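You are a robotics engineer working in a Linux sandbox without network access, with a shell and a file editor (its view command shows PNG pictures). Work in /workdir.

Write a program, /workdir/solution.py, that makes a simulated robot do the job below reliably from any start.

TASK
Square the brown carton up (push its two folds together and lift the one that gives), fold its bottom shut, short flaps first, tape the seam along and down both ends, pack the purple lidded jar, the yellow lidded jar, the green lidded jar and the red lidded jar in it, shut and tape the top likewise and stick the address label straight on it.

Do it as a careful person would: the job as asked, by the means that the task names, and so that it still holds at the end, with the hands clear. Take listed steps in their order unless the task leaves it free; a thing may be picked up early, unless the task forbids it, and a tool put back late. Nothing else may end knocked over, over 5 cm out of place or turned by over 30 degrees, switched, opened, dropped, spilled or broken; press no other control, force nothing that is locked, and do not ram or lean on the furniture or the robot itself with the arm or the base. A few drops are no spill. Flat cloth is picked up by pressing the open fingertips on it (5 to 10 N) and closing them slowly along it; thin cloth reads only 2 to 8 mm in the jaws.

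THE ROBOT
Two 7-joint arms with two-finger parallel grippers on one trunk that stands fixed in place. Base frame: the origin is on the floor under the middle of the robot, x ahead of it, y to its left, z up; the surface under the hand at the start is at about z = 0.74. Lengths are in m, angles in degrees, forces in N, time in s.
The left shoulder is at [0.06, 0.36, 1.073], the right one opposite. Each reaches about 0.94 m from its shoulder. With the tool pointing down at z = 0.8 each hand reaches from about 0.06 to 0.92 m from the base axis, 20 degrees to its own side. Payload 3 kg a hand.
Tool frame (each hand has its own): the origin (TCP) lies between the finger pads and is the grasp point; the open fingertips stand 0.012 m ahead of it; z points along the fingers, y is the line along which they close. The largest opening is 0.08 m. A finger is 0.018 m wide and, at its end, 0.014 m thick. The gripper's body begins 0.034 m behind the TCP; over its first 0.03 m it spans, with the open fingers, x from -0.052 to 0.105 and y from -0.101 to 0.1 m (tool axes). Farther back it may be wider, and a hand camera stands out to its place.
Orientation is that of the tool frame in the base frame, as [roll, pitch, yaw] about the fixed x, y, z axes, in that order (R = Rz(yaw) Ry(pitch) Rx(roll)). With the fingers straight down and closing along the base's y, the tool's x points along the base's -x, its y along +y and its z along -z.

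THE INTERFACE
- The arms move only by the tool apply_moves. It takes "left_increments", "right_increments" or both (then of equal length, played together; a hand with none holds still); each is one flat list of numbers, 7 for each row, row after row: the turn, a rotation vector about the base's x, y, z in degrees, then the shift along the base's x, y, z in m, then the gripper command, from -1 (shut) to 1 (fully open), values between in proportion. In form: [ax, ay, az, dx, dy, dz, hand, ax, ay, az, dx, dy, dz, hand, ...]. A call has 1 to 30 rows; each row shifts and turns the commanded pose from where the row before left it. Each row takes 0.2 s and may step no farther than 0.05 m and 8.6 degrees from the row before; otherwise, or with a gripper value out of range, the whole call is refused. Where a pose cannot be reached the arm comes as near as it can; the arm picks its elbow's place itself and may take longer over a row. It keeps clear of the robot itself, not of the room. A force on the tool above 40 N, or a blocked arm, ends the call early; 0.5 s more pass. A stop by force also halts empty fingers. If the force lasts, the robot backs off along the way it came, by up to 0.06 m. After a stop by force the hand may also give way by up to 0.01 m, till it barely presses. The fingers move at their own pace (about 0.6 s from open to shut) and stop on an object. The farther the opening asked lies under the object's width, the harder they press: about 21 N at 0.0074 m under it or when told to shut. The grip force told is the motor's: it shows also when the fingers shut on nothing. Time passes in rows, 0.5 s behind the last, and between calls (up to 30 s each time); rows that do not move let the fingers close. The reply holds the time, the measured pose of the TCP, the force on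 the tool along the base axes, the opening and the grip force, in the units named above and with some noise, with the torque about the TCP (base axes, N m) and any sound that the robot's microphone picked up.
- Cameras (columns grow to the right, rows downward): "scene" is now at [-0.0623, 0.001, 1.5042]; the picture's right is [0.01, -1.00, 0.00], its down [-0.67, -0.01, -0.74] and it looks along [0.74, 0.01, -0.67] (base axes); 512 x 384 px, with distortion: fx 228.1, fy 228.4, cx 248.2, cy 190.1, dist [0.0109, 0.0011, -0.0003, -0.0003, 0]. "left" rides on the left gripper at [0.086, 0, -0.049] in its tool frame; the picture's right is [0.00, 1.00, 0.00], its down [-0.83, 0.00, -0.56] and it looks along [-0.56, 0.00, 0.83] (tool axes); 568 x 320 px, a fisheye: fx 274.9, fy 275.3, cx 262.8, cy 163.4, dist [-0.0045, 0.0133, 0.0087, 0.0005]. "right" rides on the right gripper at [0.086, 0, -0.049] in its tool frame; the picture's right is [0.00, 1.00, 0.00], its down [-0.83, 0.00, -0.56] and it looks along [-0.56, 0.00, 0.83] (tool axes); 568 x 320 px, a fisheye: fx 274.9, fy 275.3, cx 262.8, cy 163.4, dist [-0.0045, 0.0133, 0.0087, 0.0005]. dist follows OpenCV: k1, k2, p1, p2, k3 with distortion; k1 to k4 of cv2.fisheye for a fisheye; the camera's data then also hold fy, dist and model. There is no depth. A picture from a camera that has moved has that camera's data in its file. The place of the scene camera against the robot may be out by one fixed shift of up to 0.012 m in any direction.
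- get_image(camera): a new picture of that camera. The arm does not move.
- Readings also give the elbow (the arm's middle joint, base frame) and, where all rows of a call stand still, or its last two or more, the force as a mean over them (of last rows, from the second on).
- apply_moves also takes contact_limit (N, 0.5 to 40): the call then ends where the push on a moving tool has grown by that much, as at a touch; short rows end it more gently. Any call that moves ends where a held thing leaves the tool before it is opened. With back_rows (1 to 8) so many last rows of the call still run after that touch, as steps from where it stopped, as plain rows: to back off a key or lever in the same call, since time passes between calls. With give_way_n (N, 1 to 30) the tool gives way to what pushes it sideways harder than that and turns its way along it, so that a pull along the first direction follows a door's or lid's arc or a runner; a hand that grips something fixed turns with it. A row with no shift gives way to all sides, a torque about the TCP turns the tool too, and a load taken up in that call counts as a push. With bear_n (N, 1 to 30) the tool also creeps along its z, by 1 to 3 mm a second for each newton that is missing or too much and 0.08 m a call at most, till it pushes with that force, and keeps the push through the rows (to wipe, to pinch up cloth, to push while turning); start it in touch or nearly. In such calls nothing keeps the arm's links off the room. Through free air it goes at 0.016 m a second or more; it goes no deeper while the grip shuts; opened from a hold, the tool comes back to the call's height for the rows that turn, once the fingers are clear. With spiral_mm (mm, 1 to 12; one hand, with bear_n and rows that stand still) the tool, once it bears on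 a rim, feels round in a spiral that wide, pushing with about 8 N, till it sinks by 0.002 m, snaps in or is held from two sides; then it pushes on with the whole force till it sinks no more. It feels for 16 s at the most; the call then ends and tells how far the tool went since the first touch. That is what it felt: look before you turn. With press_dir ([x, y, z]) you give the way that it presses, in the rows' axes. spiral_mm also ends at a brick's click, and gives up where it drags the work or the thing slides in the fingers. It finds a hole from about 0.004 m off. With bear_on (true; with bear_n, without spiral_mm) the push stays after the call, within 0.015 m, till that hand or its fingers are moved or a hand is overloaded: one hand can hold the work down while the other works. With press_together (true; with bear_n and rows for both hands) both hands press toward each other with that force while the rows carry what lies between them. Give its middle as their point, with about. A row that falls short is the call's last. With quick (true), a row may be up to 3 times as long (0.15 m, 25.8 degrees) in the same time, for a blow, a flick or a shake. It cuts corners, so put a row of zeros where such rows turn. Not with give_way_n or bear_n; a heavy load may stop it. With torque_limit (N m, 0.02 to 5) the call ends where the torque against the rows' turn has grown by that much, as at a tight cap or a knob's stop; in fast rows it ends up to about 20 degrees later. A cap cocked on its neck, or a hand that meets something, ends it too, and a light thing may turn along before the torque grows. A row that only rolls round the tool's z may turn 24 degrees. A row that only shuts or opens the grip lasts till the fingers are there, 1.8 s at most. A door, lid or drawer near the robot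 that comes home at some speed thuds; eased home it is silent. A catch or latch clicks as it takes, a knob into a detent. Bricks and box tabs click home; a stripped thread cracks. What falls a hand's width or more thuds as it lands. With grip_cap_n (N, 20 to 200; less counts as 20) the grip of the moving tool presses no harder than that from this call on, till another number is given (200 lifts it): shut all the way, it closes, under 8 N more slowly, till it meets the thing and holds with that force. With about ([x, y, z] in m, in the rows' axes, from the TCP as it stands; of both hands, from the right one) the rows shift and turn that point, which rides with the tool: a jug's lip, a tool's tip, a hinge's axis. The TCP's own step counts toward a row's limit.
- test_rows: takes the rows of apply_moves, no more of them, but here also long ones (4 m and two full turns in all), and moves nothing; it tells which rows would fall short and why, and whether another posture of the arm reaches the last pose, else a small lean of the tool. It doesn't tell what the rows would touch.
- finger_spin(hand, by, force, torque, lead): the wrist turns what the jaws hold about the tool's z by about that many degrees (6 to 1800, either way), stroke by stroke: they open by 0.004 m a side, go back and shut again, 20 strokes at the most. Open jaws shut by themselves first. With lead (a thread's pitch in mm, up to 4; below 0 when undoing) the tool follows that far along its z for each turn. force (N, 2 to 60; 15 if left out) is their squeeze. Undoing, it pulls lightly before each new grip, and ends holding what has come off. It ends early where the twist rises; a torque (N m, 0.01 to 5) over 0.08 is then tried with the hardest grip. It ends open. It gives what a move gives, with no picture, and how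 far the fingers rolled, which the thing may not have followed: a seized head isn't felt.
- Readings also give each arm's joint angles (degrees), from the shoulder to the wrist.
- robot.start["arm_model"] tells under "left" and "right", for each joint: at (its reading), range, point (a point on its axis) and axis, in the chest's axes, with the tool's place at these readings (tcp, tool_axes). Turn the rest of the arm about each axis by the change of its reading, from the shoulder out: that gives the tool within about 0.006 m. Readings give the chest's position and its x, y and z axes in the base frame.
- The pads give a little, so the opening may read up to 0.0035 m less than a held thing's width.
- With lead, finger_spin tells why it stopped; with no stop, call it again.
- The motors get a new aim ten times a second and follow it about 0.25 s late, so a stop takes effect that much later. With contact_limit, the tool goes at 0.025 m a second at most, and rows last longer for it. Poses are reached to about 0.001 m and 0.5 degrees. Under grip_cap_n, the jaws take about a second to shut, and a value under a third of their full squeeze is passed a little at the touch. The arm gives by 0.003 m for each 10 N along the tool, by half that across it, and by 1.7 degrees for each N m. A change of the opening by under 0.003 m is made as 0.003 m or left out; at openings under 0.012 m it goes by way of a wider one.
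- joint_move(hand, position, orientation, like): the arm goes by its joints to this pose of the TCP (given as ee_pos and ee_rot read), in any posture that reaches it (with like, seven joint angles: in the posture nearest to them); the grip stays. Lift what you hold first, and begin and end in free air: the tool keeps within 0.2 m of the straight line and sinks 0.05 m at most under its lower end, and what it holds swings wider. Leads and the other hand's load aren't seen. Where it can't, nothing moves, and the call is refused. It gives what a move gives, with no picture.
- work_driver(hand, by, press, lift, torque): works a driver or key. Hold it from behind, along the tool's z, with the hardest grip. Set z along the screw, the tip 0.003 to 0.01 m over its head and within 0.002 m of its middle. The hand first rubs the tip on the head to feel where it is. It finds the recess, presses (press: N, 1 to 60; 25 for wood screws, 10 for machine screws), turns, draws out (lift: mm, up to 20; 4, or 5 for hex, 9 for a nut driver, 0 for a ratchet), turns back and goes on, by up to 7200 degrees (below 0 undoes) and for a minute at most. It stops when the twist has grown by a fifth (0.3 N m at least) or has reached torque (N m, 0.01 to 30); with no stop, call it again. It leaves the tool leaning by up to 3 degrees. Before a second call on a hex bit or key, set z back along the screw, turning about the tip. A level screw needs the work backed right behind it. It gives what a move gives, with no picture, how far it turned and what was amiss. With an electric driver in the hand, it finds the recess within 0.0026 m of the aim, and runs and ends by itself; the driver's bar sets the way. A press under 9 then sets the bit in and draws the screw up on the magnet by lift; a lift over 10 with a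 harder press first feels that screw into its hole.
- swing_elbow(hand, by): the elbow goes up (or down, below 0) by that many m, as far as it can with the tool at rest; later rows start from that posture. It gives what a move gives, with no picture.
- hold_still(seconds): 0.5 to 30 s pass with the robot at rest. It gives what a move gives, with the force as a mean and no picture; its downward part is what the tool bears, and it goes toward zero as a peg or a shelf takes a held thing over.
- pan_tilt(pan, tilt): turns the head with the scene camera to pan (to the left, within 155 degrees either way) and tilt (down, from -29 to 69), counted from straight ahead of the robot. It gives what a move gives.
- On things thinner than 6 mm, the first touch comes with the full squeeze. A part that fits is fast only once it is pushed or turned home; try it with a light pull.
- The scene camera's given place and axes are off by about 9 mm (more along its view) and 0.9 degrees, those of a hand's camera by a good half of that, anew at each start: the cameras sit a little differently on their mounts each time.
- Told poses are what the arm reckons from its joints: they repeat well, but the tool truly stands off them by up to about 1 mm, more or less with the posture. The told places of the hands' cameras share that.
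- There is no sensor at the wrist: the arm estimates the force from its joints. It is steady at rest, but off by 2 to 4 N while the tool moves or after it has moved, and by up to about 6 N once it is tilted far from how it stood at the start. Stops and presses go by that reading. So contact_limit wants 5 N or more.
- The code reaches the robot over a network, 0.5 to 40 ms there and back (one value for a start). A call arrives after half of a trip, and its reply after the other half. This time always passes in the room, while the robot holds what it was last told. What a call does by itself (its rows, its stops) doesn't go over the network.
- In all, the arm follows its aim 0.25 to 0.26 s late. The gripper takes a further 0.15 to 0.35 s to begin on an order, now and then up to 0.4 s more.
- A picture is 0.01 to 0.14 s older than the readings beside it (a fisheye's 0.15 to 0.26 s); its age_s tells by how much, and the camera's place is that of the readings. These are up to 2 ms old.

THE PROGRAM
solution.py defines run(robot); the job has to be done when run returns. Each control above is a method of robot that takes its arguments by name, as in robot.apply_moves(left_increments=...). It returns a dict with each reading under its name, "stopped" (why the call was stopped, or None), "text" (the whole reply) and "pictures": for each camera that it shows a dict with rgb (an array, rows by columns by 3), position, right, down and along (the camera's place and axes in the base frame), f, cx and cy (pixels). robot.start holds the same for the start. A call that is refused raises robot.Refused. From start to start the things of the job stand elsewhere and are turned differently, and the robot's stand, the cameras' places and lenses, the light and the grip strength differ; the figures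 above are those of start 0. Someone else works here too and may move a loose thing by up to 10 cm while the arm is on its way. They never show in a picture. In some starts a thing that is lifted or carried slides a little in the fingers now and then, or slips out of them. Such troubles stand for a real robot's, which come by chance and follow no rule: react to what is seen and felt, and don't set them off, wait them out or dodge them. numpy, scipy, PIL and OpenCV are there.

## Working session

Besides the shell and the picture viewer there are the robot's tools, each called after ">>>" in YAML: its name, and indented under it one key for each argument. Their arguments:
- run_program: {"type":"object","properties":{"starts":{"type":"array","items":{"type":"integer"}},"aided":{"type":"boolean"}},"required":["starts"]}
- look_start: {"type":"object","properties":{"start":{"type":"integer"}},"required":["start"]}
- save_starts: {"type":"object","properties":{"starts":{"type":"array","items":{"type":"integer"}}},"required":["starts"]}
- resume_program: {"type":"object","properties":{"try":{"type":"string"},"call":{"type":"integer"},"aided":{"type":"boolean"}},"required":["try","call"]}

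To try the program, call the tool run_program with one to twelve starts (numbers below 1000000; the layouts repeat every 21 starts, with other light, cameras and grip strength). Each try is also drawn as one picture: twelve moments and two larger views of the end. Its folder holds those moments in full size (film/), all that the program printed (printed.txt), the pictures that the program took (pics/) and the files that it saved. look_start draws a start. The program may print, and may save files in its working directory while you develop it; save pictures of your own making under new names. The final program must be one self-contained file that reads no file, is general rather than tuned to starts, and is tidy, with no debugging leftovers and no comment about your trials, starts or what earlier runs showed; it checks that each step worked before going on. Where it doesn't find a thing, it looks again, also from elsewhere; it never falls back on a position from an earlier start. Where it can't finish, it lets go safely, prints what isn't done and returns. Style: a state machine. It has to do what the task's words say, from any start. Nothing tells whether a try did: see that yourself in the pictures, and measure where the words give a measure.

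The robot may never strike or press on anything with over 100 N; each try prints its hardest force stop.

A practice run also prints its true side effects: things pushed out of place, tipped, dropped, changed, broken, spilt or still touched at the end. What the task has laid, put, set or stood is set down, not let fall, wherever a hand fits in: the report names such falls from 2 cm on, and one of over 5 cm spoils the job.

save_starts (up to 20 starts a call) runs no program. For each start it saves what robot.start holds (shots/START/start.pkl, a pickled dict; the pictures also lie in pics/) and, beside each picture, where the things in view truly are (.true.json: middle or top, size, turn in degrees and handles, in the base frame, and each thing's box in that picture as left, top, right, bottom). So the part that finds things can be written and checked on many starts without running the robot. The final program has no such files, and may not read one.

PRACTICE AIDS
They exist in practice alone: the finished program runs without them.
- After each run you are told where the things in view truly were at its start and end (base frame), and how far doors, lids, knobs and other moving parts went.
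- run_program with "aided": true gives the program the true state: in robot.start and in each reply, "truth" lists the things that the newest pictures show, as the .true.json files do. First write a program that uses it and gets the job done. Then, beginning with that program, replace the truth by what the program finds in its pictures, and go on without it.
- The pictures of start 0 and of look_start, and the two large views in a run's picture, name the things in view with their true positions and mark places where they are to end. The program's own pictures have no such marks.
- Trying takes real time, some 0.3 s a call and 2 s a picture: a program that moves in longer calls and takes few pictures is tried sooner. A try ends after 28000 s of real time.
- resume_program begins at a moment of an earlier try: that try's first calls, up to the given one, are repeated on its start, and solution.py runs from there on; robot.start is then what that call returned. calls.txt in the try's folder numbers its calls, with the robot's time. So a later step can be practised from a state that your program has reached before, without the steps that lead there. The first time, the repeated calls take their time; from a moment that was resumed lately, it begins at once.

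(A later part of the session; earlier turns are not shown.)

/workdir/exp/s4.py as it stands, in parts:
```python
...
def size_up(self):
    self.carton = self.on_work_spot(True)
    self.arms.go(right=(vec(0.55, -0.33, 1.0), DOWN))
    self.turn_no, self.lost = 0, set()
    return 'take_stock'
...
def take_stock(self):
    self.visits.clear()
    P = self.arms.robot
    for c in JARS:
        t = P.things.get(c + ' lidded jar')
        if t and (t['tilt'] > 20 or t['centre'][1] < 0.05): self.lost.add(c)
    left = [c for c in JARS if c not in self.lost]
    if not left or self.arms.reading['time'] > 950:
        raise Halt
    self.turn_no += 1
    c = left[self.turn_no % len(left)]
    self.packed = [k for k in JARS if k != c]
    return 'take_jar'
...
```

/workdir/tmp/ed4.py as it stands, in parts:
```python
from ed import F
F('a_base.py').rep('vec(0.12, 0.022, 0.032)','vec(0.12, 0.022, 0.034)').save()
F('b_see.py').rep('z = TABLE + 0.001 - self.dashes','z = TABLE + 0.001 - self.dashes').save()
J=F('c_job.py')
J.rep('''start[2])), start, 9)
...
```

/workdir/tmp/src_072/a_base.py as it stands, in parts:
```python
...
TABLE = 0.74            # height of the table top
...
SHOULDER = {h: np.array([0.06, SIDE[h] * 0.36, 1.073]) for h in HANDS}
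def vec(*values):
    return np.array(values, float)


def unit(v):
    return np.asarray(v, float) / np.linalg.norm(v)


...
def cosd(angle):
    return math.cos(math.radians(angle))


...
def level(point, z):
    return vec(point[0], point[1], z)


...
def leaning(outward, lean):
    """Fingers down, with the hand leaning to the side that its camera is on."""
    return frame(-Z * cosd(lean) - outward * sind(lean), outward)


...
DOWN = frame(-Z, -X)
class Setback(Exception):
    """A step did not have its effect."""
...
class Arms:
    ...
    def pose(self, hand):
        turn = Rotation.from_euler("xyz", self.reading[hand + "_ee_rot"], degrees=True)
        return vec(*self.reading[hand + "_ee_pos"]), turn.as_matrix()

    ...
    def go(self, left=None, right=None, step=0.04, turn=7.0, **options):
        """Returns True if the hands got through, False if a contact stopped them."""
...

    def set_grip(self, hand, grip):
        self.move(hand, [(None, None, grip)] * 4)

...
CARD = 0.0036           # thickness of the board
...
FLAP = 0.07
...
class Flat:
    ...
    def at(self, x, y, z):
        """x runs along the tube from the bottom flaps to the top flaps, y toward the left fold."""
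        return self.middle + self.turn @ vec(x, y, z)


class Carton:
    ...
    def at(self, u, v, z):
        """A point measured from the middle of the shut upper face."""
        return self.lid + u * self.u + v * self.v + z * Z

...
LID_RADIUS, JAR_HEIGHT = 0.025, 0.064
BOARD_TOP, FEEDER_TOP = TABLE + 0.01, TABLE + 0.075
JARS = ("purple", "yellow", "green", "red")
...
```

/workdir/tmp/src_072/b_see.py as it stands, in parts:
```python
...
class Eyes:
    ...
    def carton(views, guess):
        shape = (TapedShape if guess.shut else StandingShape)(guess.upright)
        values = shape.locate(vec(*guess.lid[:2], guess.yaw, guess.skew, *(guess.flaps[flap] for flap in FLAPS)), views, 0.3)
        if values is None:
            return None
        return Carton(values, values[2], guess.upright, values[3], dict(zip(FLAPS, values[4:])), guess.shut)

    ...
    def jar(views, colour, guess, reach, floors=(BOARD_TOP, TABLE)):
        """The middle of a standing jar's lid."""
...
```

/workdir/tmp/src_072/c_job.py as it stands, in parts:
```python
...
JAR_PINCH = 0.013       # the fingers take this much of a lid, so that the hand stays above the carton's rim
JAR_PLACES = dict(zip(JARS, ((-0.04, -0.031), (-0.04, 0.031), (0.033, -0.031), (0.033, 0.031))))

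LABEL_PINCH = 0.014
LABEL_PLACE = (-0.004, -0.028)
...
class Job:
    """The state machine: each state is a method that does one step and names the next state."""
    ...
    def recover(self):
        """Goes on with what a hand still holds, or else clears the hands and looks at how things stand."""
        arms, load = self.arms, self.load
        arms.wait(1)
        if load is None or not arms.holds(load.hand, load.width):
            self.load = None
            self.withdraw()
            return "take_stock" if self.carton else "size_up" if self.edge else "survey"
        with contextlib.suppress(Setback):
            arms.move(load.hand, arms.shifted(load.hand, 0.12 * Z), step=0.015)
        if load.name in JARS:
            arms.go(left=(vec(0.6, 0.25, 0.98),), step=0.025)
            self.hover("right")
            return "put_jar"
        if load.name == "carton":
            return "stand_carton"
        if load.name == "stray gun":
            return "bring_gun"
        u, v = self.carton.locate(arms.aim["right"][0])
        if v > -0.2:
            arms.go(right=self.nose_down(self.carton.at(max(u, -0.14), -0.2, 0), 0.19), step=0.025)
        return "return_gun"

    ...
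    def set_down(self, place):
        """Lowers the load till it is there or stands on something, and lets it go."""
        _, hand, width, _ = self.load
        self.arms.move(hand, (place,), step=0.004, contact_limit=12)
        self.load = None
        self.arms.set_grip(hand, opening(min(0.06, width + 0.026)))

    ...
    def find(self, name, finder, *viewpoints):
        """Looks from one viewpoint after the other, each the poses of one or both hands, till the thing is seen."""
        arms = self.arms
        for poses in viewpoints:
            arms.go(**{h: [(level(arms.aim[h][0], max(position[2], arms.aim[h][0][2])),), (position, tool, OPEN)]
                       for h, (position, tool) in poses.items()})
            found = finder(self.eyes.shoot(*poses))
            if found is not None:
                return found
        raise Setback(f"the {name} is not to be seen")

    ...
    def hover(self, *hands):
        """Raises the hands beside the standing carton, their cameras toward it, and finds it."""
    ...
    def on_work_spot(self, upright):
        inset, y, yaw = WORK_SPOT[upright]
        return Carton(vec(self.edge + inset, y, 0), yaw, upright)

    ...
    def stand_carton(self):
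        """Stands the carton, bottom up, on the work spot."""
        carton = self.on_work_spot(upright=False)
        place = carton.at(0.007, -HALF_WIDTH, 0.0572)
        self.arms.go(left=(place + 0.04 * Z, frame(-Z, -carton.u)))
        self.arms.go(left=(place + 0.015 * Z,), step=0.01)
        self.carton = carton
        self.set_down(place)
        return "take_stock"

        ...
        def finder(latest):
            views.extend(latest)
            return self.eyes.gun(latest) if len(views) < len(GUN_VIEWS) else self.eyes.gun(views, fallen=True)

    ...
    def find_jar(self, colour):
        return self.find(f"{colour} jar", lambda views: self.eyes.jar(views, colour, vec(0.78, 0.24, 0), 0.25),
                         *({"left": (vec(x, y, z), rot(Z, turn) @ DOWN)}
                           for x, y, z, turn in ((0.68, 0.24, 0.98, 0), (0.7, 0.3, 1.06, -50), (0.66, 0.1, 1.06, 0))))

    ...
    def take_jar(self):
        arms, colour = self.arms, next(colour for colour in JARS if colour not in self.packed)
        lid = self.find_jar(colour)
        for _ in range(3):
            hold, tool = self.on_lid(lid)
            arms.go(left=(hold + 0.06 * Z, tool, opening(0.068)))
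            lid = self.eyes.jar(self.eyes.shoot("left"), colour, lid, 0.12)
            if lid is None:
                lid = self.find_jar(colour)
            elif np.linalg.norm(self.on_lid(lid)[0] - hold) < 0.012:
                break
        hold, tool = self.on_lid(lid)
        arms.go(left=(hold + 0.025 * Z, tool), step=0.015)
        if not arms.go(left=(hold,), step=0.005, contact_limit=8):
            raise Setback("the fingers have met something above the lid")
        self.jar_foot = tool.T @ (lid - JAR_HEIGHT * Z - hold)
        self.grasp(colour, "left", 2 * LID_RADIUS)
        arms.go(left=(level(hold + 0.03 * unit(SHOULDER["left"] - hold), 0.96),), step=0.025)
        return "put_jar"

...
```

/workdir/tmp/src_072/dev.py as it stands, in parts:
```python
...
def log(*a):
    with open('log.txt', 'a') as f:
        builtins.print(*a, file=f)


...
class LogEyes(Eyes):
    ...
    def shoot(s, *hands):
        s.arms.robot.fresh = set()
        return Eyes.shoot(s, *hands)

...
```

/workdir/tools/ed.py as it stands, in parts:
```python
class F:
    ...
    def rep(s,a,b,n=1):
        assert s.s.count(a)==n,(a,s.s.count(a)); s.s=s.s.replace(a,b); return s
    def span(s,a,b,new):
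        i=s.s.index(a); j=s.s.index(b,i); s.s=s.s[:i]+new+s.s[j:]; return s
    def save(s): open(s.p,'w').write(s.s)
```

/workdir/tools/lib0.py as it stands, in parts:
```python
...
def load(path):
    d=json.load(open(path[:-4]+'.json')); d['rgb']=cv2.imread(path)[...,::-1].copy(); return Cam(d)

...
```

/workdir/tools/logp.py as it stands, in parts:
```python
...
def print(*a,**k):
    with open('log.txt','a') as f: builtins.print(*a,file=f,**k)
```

```bash
cd /workdir; sed -n 416,428p runs/073_start15/log.txt | cut -c1-200; echo; sed -n 533,545p runs/073_start3/log.txt | cut -c1-200; echo; sed -n 378,392p runs/073_start43/log.txt | cut -c1-200; grep -n "^41[3-7]" runs/073_start15/calls.txt | cut -c1-300
```

```text
406 t749 take_jar:1562 |L [838,280,816] F[0.9,1.7,3.5] g68.0
407 t752 take_jar:1563 |L [839,281,790] F[1.2,-0.7,3.1] g68.0 NEAR [purple l.stalk 11] [yellow l.body 11] [green l.body 10] [red l.body 10]
408 t753 grasp:948 |L [839,281,790] F[0.9,-0.6,3.4] g47.7 NEAR [purple l.stalk 11] [yellow l.body 11] [green l.body 10] [red l.body 10]
409 t754 grasp:952 |L [838,281,820] F[1.2,1.5,-0.9] g47.7 NEAR [purple l.stalk 11] [yellow l.body 12] [green l.box 10] [red l.body 10]
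410 t756 take_jar:1567 |L [810,283,937] F[2.8,0.6,0.6] g47.7 NEAR [green l.box 9]
== put_jar (after call 410)
411 t757 put_jar:1961 |R [550,-330,1000] F[-1.9,1.0,-0.7] g79.9
412 t761 put_jar:1962 |L [673,-115,936] F[-0.2,0.4,0.6] g47.7
413 t767 put_jar:1963 |L [673,-115,802] F[1.3,0.4,1.4] g47.7
414 t772 put_jar:1965 |L [840,280,820] F[2.1,1.3,1.0] g47.7 NEAR [green l.box 10]
415 t774 set_down:957 |L [840,280,790] F[1.2,1.8,3.9] g47.7 NEAR [purple l.stalk 10] [yellow l.body 11] [green l.body 0] [red l.body 10]
416 t775 set_down:959 |L [840,280,789] F[1.4,2.0,3.7] g59.8 NEAR [purple l.stalk 11] [yellow l.body 11] [green l.box 10] [red l.body 10]
417 t776 put_jar:1967 |L [840,280,848] F[1.9,0.6,1.4] g59.8 NEAR [purple l.stalk 9] [yellow l.body 10] [green l.box 9] [red l.body 9]

520 t923 grasp:948 |L [749,291,792] F[-0.4,0.9,-0.7] g47.6 NEAR [yellow l.body 12]
521 t924 grasp:952 |L [749,291,822] F[1.4,1.1,-2.8] g47.6 NEAR [yellow l.body 12] [green l.box 12]
522 t926 take_jar:1567 |L [721,294,939] F[1.0,0.2,-4.3] g47.6 NEAR [purple l.body 12]
== put_jar (after call 522)
523 t926 put_jar:1961 |R [550,-330,1000] F[-1.0,0.6,-0.4] g80.1
524 t930 put_jar:1962 |L [599,-102,939] F[2.2,-2.0,-2.7] g47.6
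525 t936 put_jar:1963 |L [599,-102,804] F[-0.2,-0.7,-2.0] g47.3
526 t941 put_jar:1965 |L [749,290,821] F[0.5,-0.8,-2.4] g47.3
527 t943 set_down:957 |L [749,290,792] F[-0.4,0.1,0.1] g47.6 NEAR [purple l.body 0] [yellow l.body 11] [green l.box 12]
528 t945 set_down:959 |L [749,290,791] F[0.5,0.4,-0.9] g60.5 NEAR [purple l.body 12] [yellow l.body 12] [green l.box 12]
529 t946 put_jar:1967 |L [749,290,850] F[1.6,1.0,-2.9] g60.5 NEAR [purple l.body 11] [yellow l.body 11] [green l.box 11]
== take_stock (after call 529)
== take_jar (after call 529)

370 t700 take_jar:1562 |L [758,288,816] F[0.5,-0.2,-0.2] g67.9
371 t702 take_jar:1563 |L [759,288,791] F[-0.8,1.1,1.1] g67.9 NEAR [purple l.body 11] [yellow l.body 11]
372 t703 grasp:948 |L [759,288,791] F[1.1,-0.9,0.3] g48.0 NEAR [purple l.body 11] [yellow l.body 10]
373 t704 grasp:952 |L [759,289,820] F[0.5,-0.9,-3.1] g48.0 NEAR [purple l.body 11] [yellow l.body 10]
374 t706 take_jar:1567 |L [730,292,937] F[0.4,-1.4,-3.1] g48.0 NEAR [purple l.body 10]
== put_jar (after call 374)
375 t707 put_jar:1961 |R [550,-330,1000] F[-1.8,-1.6,1.3] g80.0
376 t711 put_jar:1962 |L [599,-104,938] F[0.0,1.2,-1.9] g48.0
377 t717 put_jar:1963 |L [598,-104,803] F[-1.3,-0.8,0.3] g48.0
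378 t722 put_jar:1965 |L [760,288,820] F[-0.6,0.3,-2.6] g47.7 NEAR [purple l.body 11]
379 t724 set_down:957 |L [760,288,791] F[0.6,-0.2,1.3] g48.0 NEAR [purple l.body 0] [yellow l.body 9] [green l.box 11]
380 t725 set_down:959 |L [760,288,789] F[0.8,0.2,1.8] g59.8 NEAR [purple l.body 10] [yellow l.body 10]
381 t726 put_jar:1967 |L [760,288,849] F[0.3,-0.3,-0.7] g59.8 NEAR [purple l.body 9] [yellow l.body 9] [green l.box 11]
== take_stock (after call 381)
== take_jar (after call 381)
413:413 766.8 s apply_moves
414:414 771.5 s apply_moves
415:415 773.6 s apply_moves
416:416 775.4 s apply_moves
417:417 776.5 s apply_moves
```

```bash
cd /workdir; for r in 073_start15 073_start3 073_start43 073_start8 073_start9; do echo $r $(grep -A0 "take_jar:1555" runs/$r/log.txt | sed 's/.*|L \[[0-9]*,[0-9]*,\([0-9]*\)\].*/\1/' | tr '\n' ' '); done; echo; grep "put_jar:1963" runs/073_start43/log.txt | cut -c1-150 | head -30
```

```text
073_start15 873 -- 871 -- 872 -- 873 -- 871 -- 870 -- 868 -- 868 -- 868 -- 865 -- 864 -- 863 -- 862 -- 861 -- 860 -- 859 -- 858 -- 858 -- 853 -- 854 -- 852 -- 852 -- 850 -- 874 -- 872 -- 873 -- 871 -- 871
073_start3 874 -- 872 -- 870 -- 869 -- 873 -- 873 -- 870 -- 873 -- 873 -- 870 -- 875 -- 871 -- 870 -- 873 -- 872 -- 870 -- 870 -- 868 -- 865 -- 864 -- 862 -- 862 -- 858 -- 858 -- 857 -- 855 -- 853 -- 852 -- 851
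073_start43 874 -- 872 -- 872 -- 871 -- 870 -- 868 -- 866 -- 866 -- 865 -- 862 -- 861 -- 860 -- 858 -- 857 -- 857 -- 855 -- 854 -- 854 -- 852 -- 851 -- 851 -- 872 -- 872 -- 872 -- 870 -- 867 -- 867
073_start8 874 -- 871 -- 871 -- 870 -- 868 -- 866 -- 864 -- 864 -- 873 -- 871 -- 870 -- 870 -- 869 -- 868 -- 866 -- 864 -- 863 -- 862 -- 860 -- 859 -- 859 -- 856 -- 855 -- 854 -- 852 -- 852 -- 849 -- 850
073_start9 874 -- 872 -- 874 -- 872 -- 872 -- 869 -- 868 -- 867 -- 865 -- 864 -- 864 -- 862 -- 862 -- 860 -- 858 -- 856 -- 855 -- 854 -- 852 -- 851 -- 850 -- 848 -- 874 -- 873 -- 870 -- 869 -- 874

35 t49 put_jar:1963 |L [604,-42,826] F[-1.0,1.1,-0.4] g49.6 q[50,42,-15,97,15,44,113]
53 t85 put_jar:1963 |L [672,-110,824] F[0.6,-0.2,-2.2] g49.6
71 t118 put_jar:1963 |L [677,-41,823] F[0.1,0.3,-1.5] g49.9 q[45,52,-16,78,16,52,111]
89 t153 put_jar:1963 |L [599,-103,822] F[-1.0,0.4,-1.3] g49.9
107 t186 put_jar:1963 |L [602,-41,821] F[0.1,-0.6,-1.4] g49.9 q[52,42,-17,97,17,43,112]
125 t223 put_jar:1963 |L [671,-109,820] F[-1.1,-0.5,-1.8] g49.9
143 t257 put_jar:1963 |L [676,-41,819] F[-0.5,-1.3,-1.3] g50.2 q[48,54,-20,78,20,53,109]
161 t292 put_jar:1963 |L [599,-102,817] F[0.0,0.1,-0.8] g50.5
179 t328 put_jar:1963 |L [603,-41,816] F[-1.5,0.4,-2.7] g50.5 q[51,43,-16,97,16,43,113]
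197 t365 put_jar:1963 |L [672,-108,815] F[-0.6,0.2,-1.1] g49.9
215 t400 put_jar:1963 |L [676,-39,814] F[-0.8,-0.4,-1.7] g50.2 q[46,54,-18,78,18,52,110]
233 t436 put_jar:1963 |L [600,-102,812] F[-1.2,0.4,-1.8] g50.5
251 t472 put_jar:1963 |L [603,-40,812] F[1.3,0.0,-2.4] g50.5 q[52,44,-17,97,18,43,112]
269 t506 put_jar:1963 |L [671,-108,809] F[-0.9,-0.2,-2.1] g49.9
287 t544 put_jar:1963 |L [676,-40,809] F[-0.1,-1.5,-2.2] g49.6 q[47,54,-18,77,20,52,109]
305 t578 put_jar:1963 |L [598,-102,807] F[0.5,0.3,-0.1] g47.1
323 t612 put_jar:1963 |L [602,-40,807] F[-0.2,-0.3,0.0] g47.4 q[51,44,-16,97,17,42,112]
341 t648 put_jar:1963 |L [671,-109,804] F[-0.5,-0.2,-2.4] g47.4
359 t682 put_jar:1963 |L [675,-43,804] F[-0.3,-0.1,-0.5] g47.1 q[46,55,-18,77,19,51,110]
377 t717 put_jar:1963 |L [598,-104,803] F[-1.3,-0.8,0.3] g48.0
395 t750 put_jar:1963 |L [604,-42,802] F[0.2,0.0,-0.9] g47.1 q[52,45,-18,96,19,43,112]
413 t785 put_jar:1963 |L [673,-108,825] F[-0.8,-0.5,-1.7] g49.6
431 t819 put_jar:1963 |L [676,-40,824] F[-0.3,-0.8,-1.2] g49.6 q[47,53,-19,78,18,53,109]
449 t853 put_jar:1963 |L [600,-101,823] F[-1.0,-0.9,-2.5] g49.9
467 t887 put_jar:1963 |L [605,-40,822] F[0.5,0.3,-0.7] g49.6 q[49,42,-15,97,14,43,114]
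485 t922 put_jar:1963 |L [672,-108,820] F[-1.5,-0.1,-1.8] g49.9
503 t956 put_jar:1963 |L [677,-42,819] F[-0.6,-0.2,-0.1] g50.2 q[46,53,-18,78,18,52,110]
```

```bash
cd /workdir; for r in runs/072_start4[2-9]; do echo $(basename $r) $(grep "take_jar:1555\|put_jar:1577" $r/log.txt | sed 's/.*|L \[[0-9]*,-\?[0-9]*,\([0-9]*\)\].*/\1/' | tr '\n' ' ') hover: $(grep "find:.*|L.*|R" $r/log.txt | sed 's/.*|L \[[0-9]*,-\?[0-9]*,\([0-9]*\)\].*|R \[[0-9]*,-\?[0-9]*,\([0-9]*\)\].*/\1,\2/' | tr '\n' ' '); done; sed -n 20,40p runs/073_start43/log.txt | cut -c1-120
```

```text
072_start42 874 826 874 826 874 826 873 825 hover: 970,970 970,969 969,968 1053,1051 1052,1051 1053,1051 1053,1050 1052,1050 1052,1050 984,985 985,985 985,986 985,985 985,986 985,987 986,987 986,988 986,988 986,987 986,981 986,981 986,985
072_start43 874 826 875 826 873 825 874 825 hover: 970,970 970,970 969,969 1053,1052 1053,1052 1053,1052 1053,1052 1053,1052 1052,1050 984,985 985,985 985,985 985,986 984,985 985,987 985,986 985,986 985,986 984,986 985,983 985,982 984,985
072_start44 874 826 875 827 874 826 874 826 hover: 969,970 970,969 969,969 1053,1051 1053,1051 1052,1052 1053,1052 1053,1052 1052,1050 984,985 985,985 986,985 985,986 985,986 985,986 985,986 986,987 987,987 987,987 986,985 986,984 985,985
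072_start45 875 826 875 825 875 826 875 826 hover: 969,970 970,970 970,970 969,970 1053,1052 1053,1052 1053,1052 1054,1052 1054,1052 1053,1051 984,984 985,985 985,985 985,985 985,986 985,985 985,985 986,987 986,987 986,986 986,982 986,982 985,985
072_start46 874 826 874 826 873 826 874 826 hover: 970,970 970,970 969,970 1053,1052 1053,1052 1053,1052 1053,1052 1053,1052 1053,1052 985,985 985,985 985,985 985,985 985,986 984,986 985,986 986,987 985,986 986,986 986,983 985,983 986,985
072_start47 874 825 874 826 873 826 874 826 hover: 970,970 969,970 969,969 1053,1052 1053,1052 1053,1052 1054,1052 1053,1051 1053,1051 984,984 985,984 985,985 984,985 985,986 985,986 985,986 986,987 986,987 987,987 986,982 985,982 986,984
072_start48 874 826 875 826 875 825 873 826 hover: 971,970 970,970 970,970 969,969 1053,1051 1053,1051 1052,1052 1052,1051 1053,1052 1053,1052 985,984 984,984 985,986 984,986 986,986 985,986 986,986 987,987 986,987 987,986 987,984 987,984 987,984
072_start49 874 826 874 826 874 826 876 826 hover: 970,970 970,970 969,969 1052,1052 1053,1052 1052,1052 1053,1051 1052,1053 1052,1053 984,985 985,985 985,985 985,985 985,986 985,986 986,986 986,986 986,987 985,986 986,984 986,984 985,985
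31 t36 grasp:952 |L [762,199,843] F[0.7,-2.2,-3.0] g49.6
32 t38 take_jar:1567 |L [734,205,960] F[2.3,1.5,-2.7] g49.6
== put_jar (after call 32)
33 t39 put_jar:1961 |R [549,-330,1000] F[-0.7,-1.4,-0.7] g80.0
34 t43 put_jar:1962 |L [605,-41,960] F[0.7,-0.2,-2.6] g49.6 q[46,29,-11,95,6,57,118]
35 t49 put_jar:1963 |L [604,-42,826] F[-1.0,1.1,-0.4] g49.6 q[50,42,-15,97,15,44,113]
36 t54 put_jar:1965 |L [763,199,844] F[-1.0,-0.6,-2.2] g49.6
37 t56 set_down:957 |L [762,199,814] F[-1.4,0.2,4.3] g49.6 NEAR [yellow l.body 4]
38 t59 set_down:959 |L [762,199,814] F[0.2,-0.3,2.3] g59.8
39 t60 put_jar:1967 |L [762,199,872] F[-0.2,-0.1,-1.3] g59.8
== take_stock (after call 39)
== take_jar (after call 39)
40 t62 find:980 |L [679,240,979] F[0.3,-1.1,-0.2] g79.7
   JAR green [847,290,814] score [[0.87,0.8]] ERR [-1.0,-0.1,0.0]
43 t65 take_jar:1555 |L [847,290,872] F[1.0,0.6,0.6] g67.6
   JAR green [848,290,814] score [[0.77,0.35]] ERR [0.4,-0.4,0.0]
46 t68 take_jar:1562 |L [848,289,837] F[0.3,-0.9,0.6] g67.6
47 t69 take_jar:1563 |L [848,289,812] F[0.2,0.1,1.1] g67.6
48 t71 grasp:948 |L [848,289,812] F[-0.4,0.4,0.5] g49.6
49 t72 grasp:952 |L [848,290,841] F[-0.1,-0.2,-2.0] g49.6
50 t74 take_jar:1567 |L [819,293,958] F[-0.1,0.0,-2.5] g49.6
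```

```bash
cd /workdir; cat > /tmp/t1.py <<'EOF'
import re,glob
for r in sorted(glob.glob('/workdir/runs/073*')):
    out=[];cur=None
    for l in open(r+'/log.txt'):
        m=re.match(r'\d+ t(\d+) (\w+:\d+) \|L \[(-?\d+),(-?\d+),(\d+)\] F\[.*?\] g([\d.]+)',l)
        if not m: continue
        t,w,z,g=int(m[1]),m[2],int(m[5]),float(m[6])
        if w=='grasp:948': cur=(t,z,g)
        elif cur and 'held thing' in l: out.append(f'<<{826-cur[1]} LOST@{t-cur[0]}s z{z}>>'); cur=None
        elif cur and w=='set_down:957':
            d=z-cur[1]; out.append(f'{826-cur[1]}'+(f'(+{d} g{cur[2]}>{g})' if d>2 else '')); cur=None
    print(r[-8:],' '.join(out))
EOF
python3 /tmp/t1.py
```

```text
_start11 13 14 16 17 18 20 20 22 24 <<25 LOST@3s z949>> 12 14(+4 g49.8>49.6) 13 15 15 16 19 <<20 LOST@1s z837>> 12 14 <<15 LOST@1s z841>> 12(+5 g49.6>49.6) 13 <<14 LOST@1s z842>> 13(+3 g49.8>49.6) 14 15(+3 g49.8>49.8) 16 17
_start15 13 14(+7 g50.0>49.7) 14(+11 g49.7>49.3) 12 13 16 17 17 18 20 21 23 23 24 26 27 28 31 32 32 34 36 37(+6 g47.9>47.2) 12 14(+5 g49.9>49.7) 13 15 15(+6 g49.7>49.7)
3_start3 12 15 16 17(+5 g49.7>49.7) 13 14 <<16 LOST@2s z958>> 13 15 <<16 LOST@1s z840>> 13 14 <<16 LOST@1s z840>> 13 14 16 17 19 20 22 23 25 26 28 30 31 33 34 35(+3 g47.9>47.3)
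_start42 13 15 16 16(+5 g49.7>49.7) 14(+4 g49.9>49.5) 15(+3 g49.9>49.7) 16 17 19 <<19 LOST@1s z836>> 13(+12 g49.7>49.3) 13(+6 g49.7>49.5) 13 15(+7 g49.7>49.5) 13 14 15(+4 g49.7>49.5) 13(+3 g49.7>49.7) 14 <<15 LOST@1s z840>> <<13 LOST@18s z916>> 13 14 16 17 18 18 18
_start43 12 14 15 16 17 18 19 21 22 24 24 25 27 28 29 30 31 33 34(+3 g47.4>47.1) 35 36(+6 g48.0>47.1) 13 14 14 16(+3 g49.6>49.6) 18 18
_start44 14 14 16 17 18 20 21 <<22 LOST@2s z834>> 12 15 16 17 18 20 21 22 23 25 27 27 29 30 32 32 34 36 38
3_start8 14 14 15 15 18 20 21 <<22 LOST@3s z951>> 13 14 15 16 18 19 20 21 23 24 26 27 28 30 30 32 33 35 36 37(+5 g47.9>47.5)
3_start9 13(+7 g50.2>49.8) 13(+7 g49.8>49.8) 14 14 15 16 18 19 20 22 23 24 26 26 29 30 31 32 34(+3 g47.9>47.5) 35 36 38(+8 g48.2>47.2) 13 14 16(+4 g49.8>49.8) 16(+4 g49.8>49.8) 13
```

```bash
cd /workdir/tools; cat > /tmp/e2.py <<'EOF'
from ed import F
F('a_base.py').rep('''    def set_grip(self, hand, grip):''','''    def realign(self, hand):
        """A free hand rests on its aim; where the reckoned aim has drifted off, the reading replaces it."""
        position, tool = self.pose(hand)[0], self.aim[hand][1]
        if np.linalg.norm(position - self.aim[hand][0]) > 0.002:
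            self.aim[hand] = (position, tool)

    def set_grip(self, hand, grip):''').save()
f=F('c_job.py')
f.rep('''            found = finder(self.eyes.shoot(*poses))
''','''            found = finder(self.eyes.shoot(*poses))
            for hand in poses:
                arms.realign(hand)
''')
f.rep('''            self.hover("right")
            return "put_jar"''','''            self.hover("right")
            arms.go(right=RIGHT_ASIDE)
            return "put_jar"''')
f.rep('''LABEL_PINCH =''','''JAR_AREA = (vec(0.78, 0.24, 0), 0.25)       # the middle and the reach of the search for jars
RIGHT_ASIDE = (vec(0.55, -0.33, 1.0), DOWN)

LABEL_PINCH =''').rep('''(0.033, 0.031))))

''','''(0.033, 0.031))))
''')
f.rep('self.eyes.jar(views, colour, vec(0.78, 0.24, 0), 0.25)','self.eyes.jar(views, colour, *JAR_AREA)')
f.rep('''        arms, colour = self.arms, next(colour for colour in JARS if colour not in self.packed)
        lid = self.find_jar(colour)
''','''        arms, (colour, *others) = self.arms, [colour for colour in JARS if colour not in self.packed]
        arms.go(right=RIGHT_ASIDE)
        lid = self.find_jar(colour)
        neighbours = [self.eyes.jar(self.eyes.latest, other, *JAR_AREA) for other in others]
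''')
f.span('''        arms.go(left=(level(hold + 0.03 * unit(SHOULDER["left"] - hold), 0.96),), step=0.025)''','''        self.set_down(place)
        arms.go(left=(place + 0.05''','''        self.carry_jar(hold, neighbours)
        return "put_jar"

    def packing_pose(self, u, v, foot):
        """The tool's pose that has the held jar's foot there; the camera keeps off the flap next to the jar's place."""
        tool = leaning(-np.sign(JAR_PLACES[self.load.name][1]) * self.carton.v, 0)
        return level(self.carton.at(u, v, 0), foot) - tool @ self.jar_foot, tool

    def carry_jar(self, hold, neighbours):
        """Brings the jar up to the carton's side; it stays low unless another jar is in its way."""
        goal = self.packing_pose(-0.02, 0.27, TABLE + 0.025)
        way = np.linspace(hold, goal[0], 20)
        if any(lid is None or np.linalg.norm((way - lid)[:, :2], axis=1).min() < 2 * LID_RADIUS + 0.012 for lid in neighbours):
            self.arms.go(left=(hold + (JAR_HEIGHT + 0.025) * Z,), step=0.025)
            goal = self.packing_pose(-0.02, 0.27, BOARD_TOP + JAR_HEIGHT + 0.015)
        self.arms.go(left=goal, step=0.015)

    def put_jar(self):
        arms, carton, (u, v) = self.arms, self.carton, JAR_PLACES[self.load.name]
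        over_flap = carton.lid[2] + FLAP * cosd(carton.flaps["left"]) + 0.016
        place, _ = self.packing_pose(u, v, TABLE + 2 * CARD)
        arms.go(left=[self.packing_pose(*point) for point in
                      ((u, 0.21, over_flap), (u, 0.09, over_flap), (u, v, carton.lid[2] + 0.016))])
        if not arms.go(left=(place + 0.016 * Z,), step=0.005, contact_limit=12):
            raise Setback("the jar has met something on its way into the carton")
''')
f.save()
EOF
cat ed.py; PYTHONPATH=.:$PYTHONPATH python3 /tmp/e2.py; cd ..; grep -n "def carry_jar" -B14 -A28 src/c_job.py; grep CARTON runs/072_start4[23]/log.txt | sed -n 10,16p | cut -c1-160
```

```text
class F:
    def __init__(s,name): s.p='/workdir/src/'+name; s.s=open(s.p).read()
    def rep(s,a,b,n=1):
        assert s.s.count(a)==n,(a,s.s.count(a)); s.s=s.s.replace(a,b); return s
    def span(s,a,b,new):
        i=s.s.index(a); j=s.s.index(b,i); s.s=s.s[:i]+new+s.s[j:]; return s
    def save(s): open(s.p,'w').write(s.s)
742-        hold, tool = self.on_lid(lid)
743-        arms.go(left=(hold + 0.025 * Z, tool), step=0.015)
744-        if not arms.go(left=(hold,), step=0.005, contact_limit=8):
745-            raise Setback("the fingers have met something above the lid")
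746-        self.jar_foot = tool.T @ (lid - JAR_HEIGHT * Z - hold)
747-        self.grasp(colour, "left", 2 * LID_RADIUS)
748-        self.carry_jar(hold, neighbours)
749-        return "put_jar"
750-
751-    def packing_pose(self, u, v, foot):
752-        """The tool's pose that has the held jar's foot there; the camera keeps off the flap next to the jar's place."""
753-        tool = leaning(-np.sign(JAR_PLACES[self.load.name][1]) * self.carton.v, 0)
754-        return level(self.carton.at(u, v, 0), foot) - tool @ self.jar_foot, tool
755-
756:    def carry_jar(self, hold, neighbours):
757-        """Brings the jar up to the carton's side; it stays low unless another jar is in its way."""
758-        goal = self.packing_pose(-0.02, 0.27, TABLE + 0.025)
759-        way = np.linspace(hold, goal[0], 20)
760-        if any(lid is None or np.linalg.norm((way - lid)[:, :2], axis=1).min() < 2 * LID_RADIUS + 0.012 for lid in neighbours):
761-            self.arms.go(left=(hold + (JAR_HEIGHT + 0.025) * Z,), step=0.025)
762-            goal = self.packing_pose(-0.02, 0.27, BOARD_TOP + JAR_HEIGHT + 0.015)
763-        self.arms.go(left=goal, step=0.015)
764-
765-    def put_jar(self):
766-        arms, carton, (u, v) = self.arms, self.carton, JAR_PLACES[self.load.name]
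767-        over_flap = carton.lid[2] + FLAP * cosd(carton.flaps["left"]) + 0.016
768-        place, _ = self.packing_pose(u, v, TABLE + 2 * CARD)
769-        arms.go(left=[self.packing_pose(*point) for point in
770-                      ((u, 0.21, over_flap), (u, 0.09, over_flap), (u, v, carton.lid[2] + 0.016))])
771-        if not arms.go(left=(place + 0.016 * Z,), step=0.005, contact_limit=12):
772-            raise Setback("the jar has met something on its way into the carton")
773-        self.set_down(place)
774-        arms.go(left=(place + 0.05 * Z,), step=0.01)
775-        arms.go(left=[(level(place, 0.96),), (carton.at(-0.03, 0.06, 0.14), DOWN)])
776-        return "take_stock"
777-
778-    # ---- labelling
779-
780-    def fetch_label(self):
781-        """Pinches the label's overhanging end and peels it off the feeder."""
782-        arms = self.arms
783-        middle, yaw = self.find("label", lambda views: self.eyes.label(views, vec(0.82, -0.29, FEEDER_TOP), 0, 0.15, 40),
784-                                *({"right": (vec(0.66, y, z), DOWN)} for y, z in ((-0.29, 0.98), (-0.36, 1.06))))
runs/072_start42/log.txt:   CARTON [648,-81] yaw -8.0 skew 2.3 [-71,-69,-70,-58] score [[0.56]] ERR [0.5,-0.1,-0.0]
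runs/072_start42/log.txt:   CARTON [647,-80] yaw -7.9 skew 2.3 [-71,-69,-70,-59] score [[0.56]] ERR [-0.0,-0.0,-0.2]
runs/072_start42/log.txt:   CARTON [647,-80] yaw -7.8 skew 2.1 [-71,-69,-70,-59] score [[0.53]] ERR [0.0,-0.2,-0.1]
runs/072_start42/log.txt:   CARTON [647,-80] yaw -7.8 skew 2.2 [-71,-69,-70,-58] score [[0.51]] ERR [-0.4,-0.2,-0.1]
runs/072_start42/log.txt:   CARTON [641,-78] yaw -9.0 skew 2.5 [-71,-69,7,4] score [[0.44]] ERR [0.1,-0.4,-0.1]
runs/072_start42/log.txt:   CARTON [641,-78] yaw -9.0 skew 2.6 [-71,-69,53,56] score [[0.45]] ERR [0.3,-0.3,-0.1]
runs/072_start42/log.txt:   CARTON [642,-77] yaw -8.9 skew 2.0 [41,39,85,89] score [[0.48]] ERR [0.3,-0.1,-0.0]
```

```bash
cd /workdir; sed -i 's/self.arms.go(left=goal, step=0.015)/self.arms.go(left=goal, step=0.025)/' src/c_job.py; python3 - <<'EOF'
s=open('/workdir/exp/s4.py').read()
s=s.replace("self.carton = self.on_work_spot(True)\n","self.carton = self.on_work_spot(True)\n    self.carton.flaps['left'] = -70\n")
i=s.index("def put_jar")
s=s[:i]+'''_put = Job.put_jar
class Back(Exception): pass
def put_jar(self):
    arms, carton = self.arms, self.carton
    stage = arms.aim['left']
    real = self.set_down
    def no(place): raise Back
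    self.set_down = no
    try: _put(self)
    except Back: pass
    finally: del self.set_down
    hold, tool = self.load.origin
    arms.go(left=[(level(arms.aim['left'][0], 0.83),), (level(stage[0], 0.83),), (level(stage[0], max(stage[0][2], 0.9 if self.crowded else 0.83)),), (level(hold, max(stage[0][2], 0.9 if self.crowded else 0.835)), tool), (hold + 0.015 * Z,)])
    self.set_down(hold)
    arms.go(left=(hold + 0.06 * Z,), step=0.02)
    return 'take_stock'
Job.put_jar = put_jar
_carry = Job.carry_jar
def carry_jar(self, hold, neighbours):
    P = self.arms.robot
    neighbours = [vec(*P.things[c + ' lidded jar']['centre']) for c in JARS if c != self.load.name]
    _carry(self, hold, neighbours)
    self.crowded = self.arms.aim['left'][0][2] > 0.86
    log('   CARRIED', 'high' if self.crowded else 'low')
Job.carry_jar = carry_jar
'''
s=s.replace("left = [c for c in JARS if c not in self.lost]","left = [c for c in JARS[:2] if c not in self.lost]").replace("> 950","> 1100")
open('/workdir/exp/s4.py','w').write(s)
EOF
python3 tools/build.py strict=0 keep=0 x=exp/s4.py
```

```text
(no output)
```

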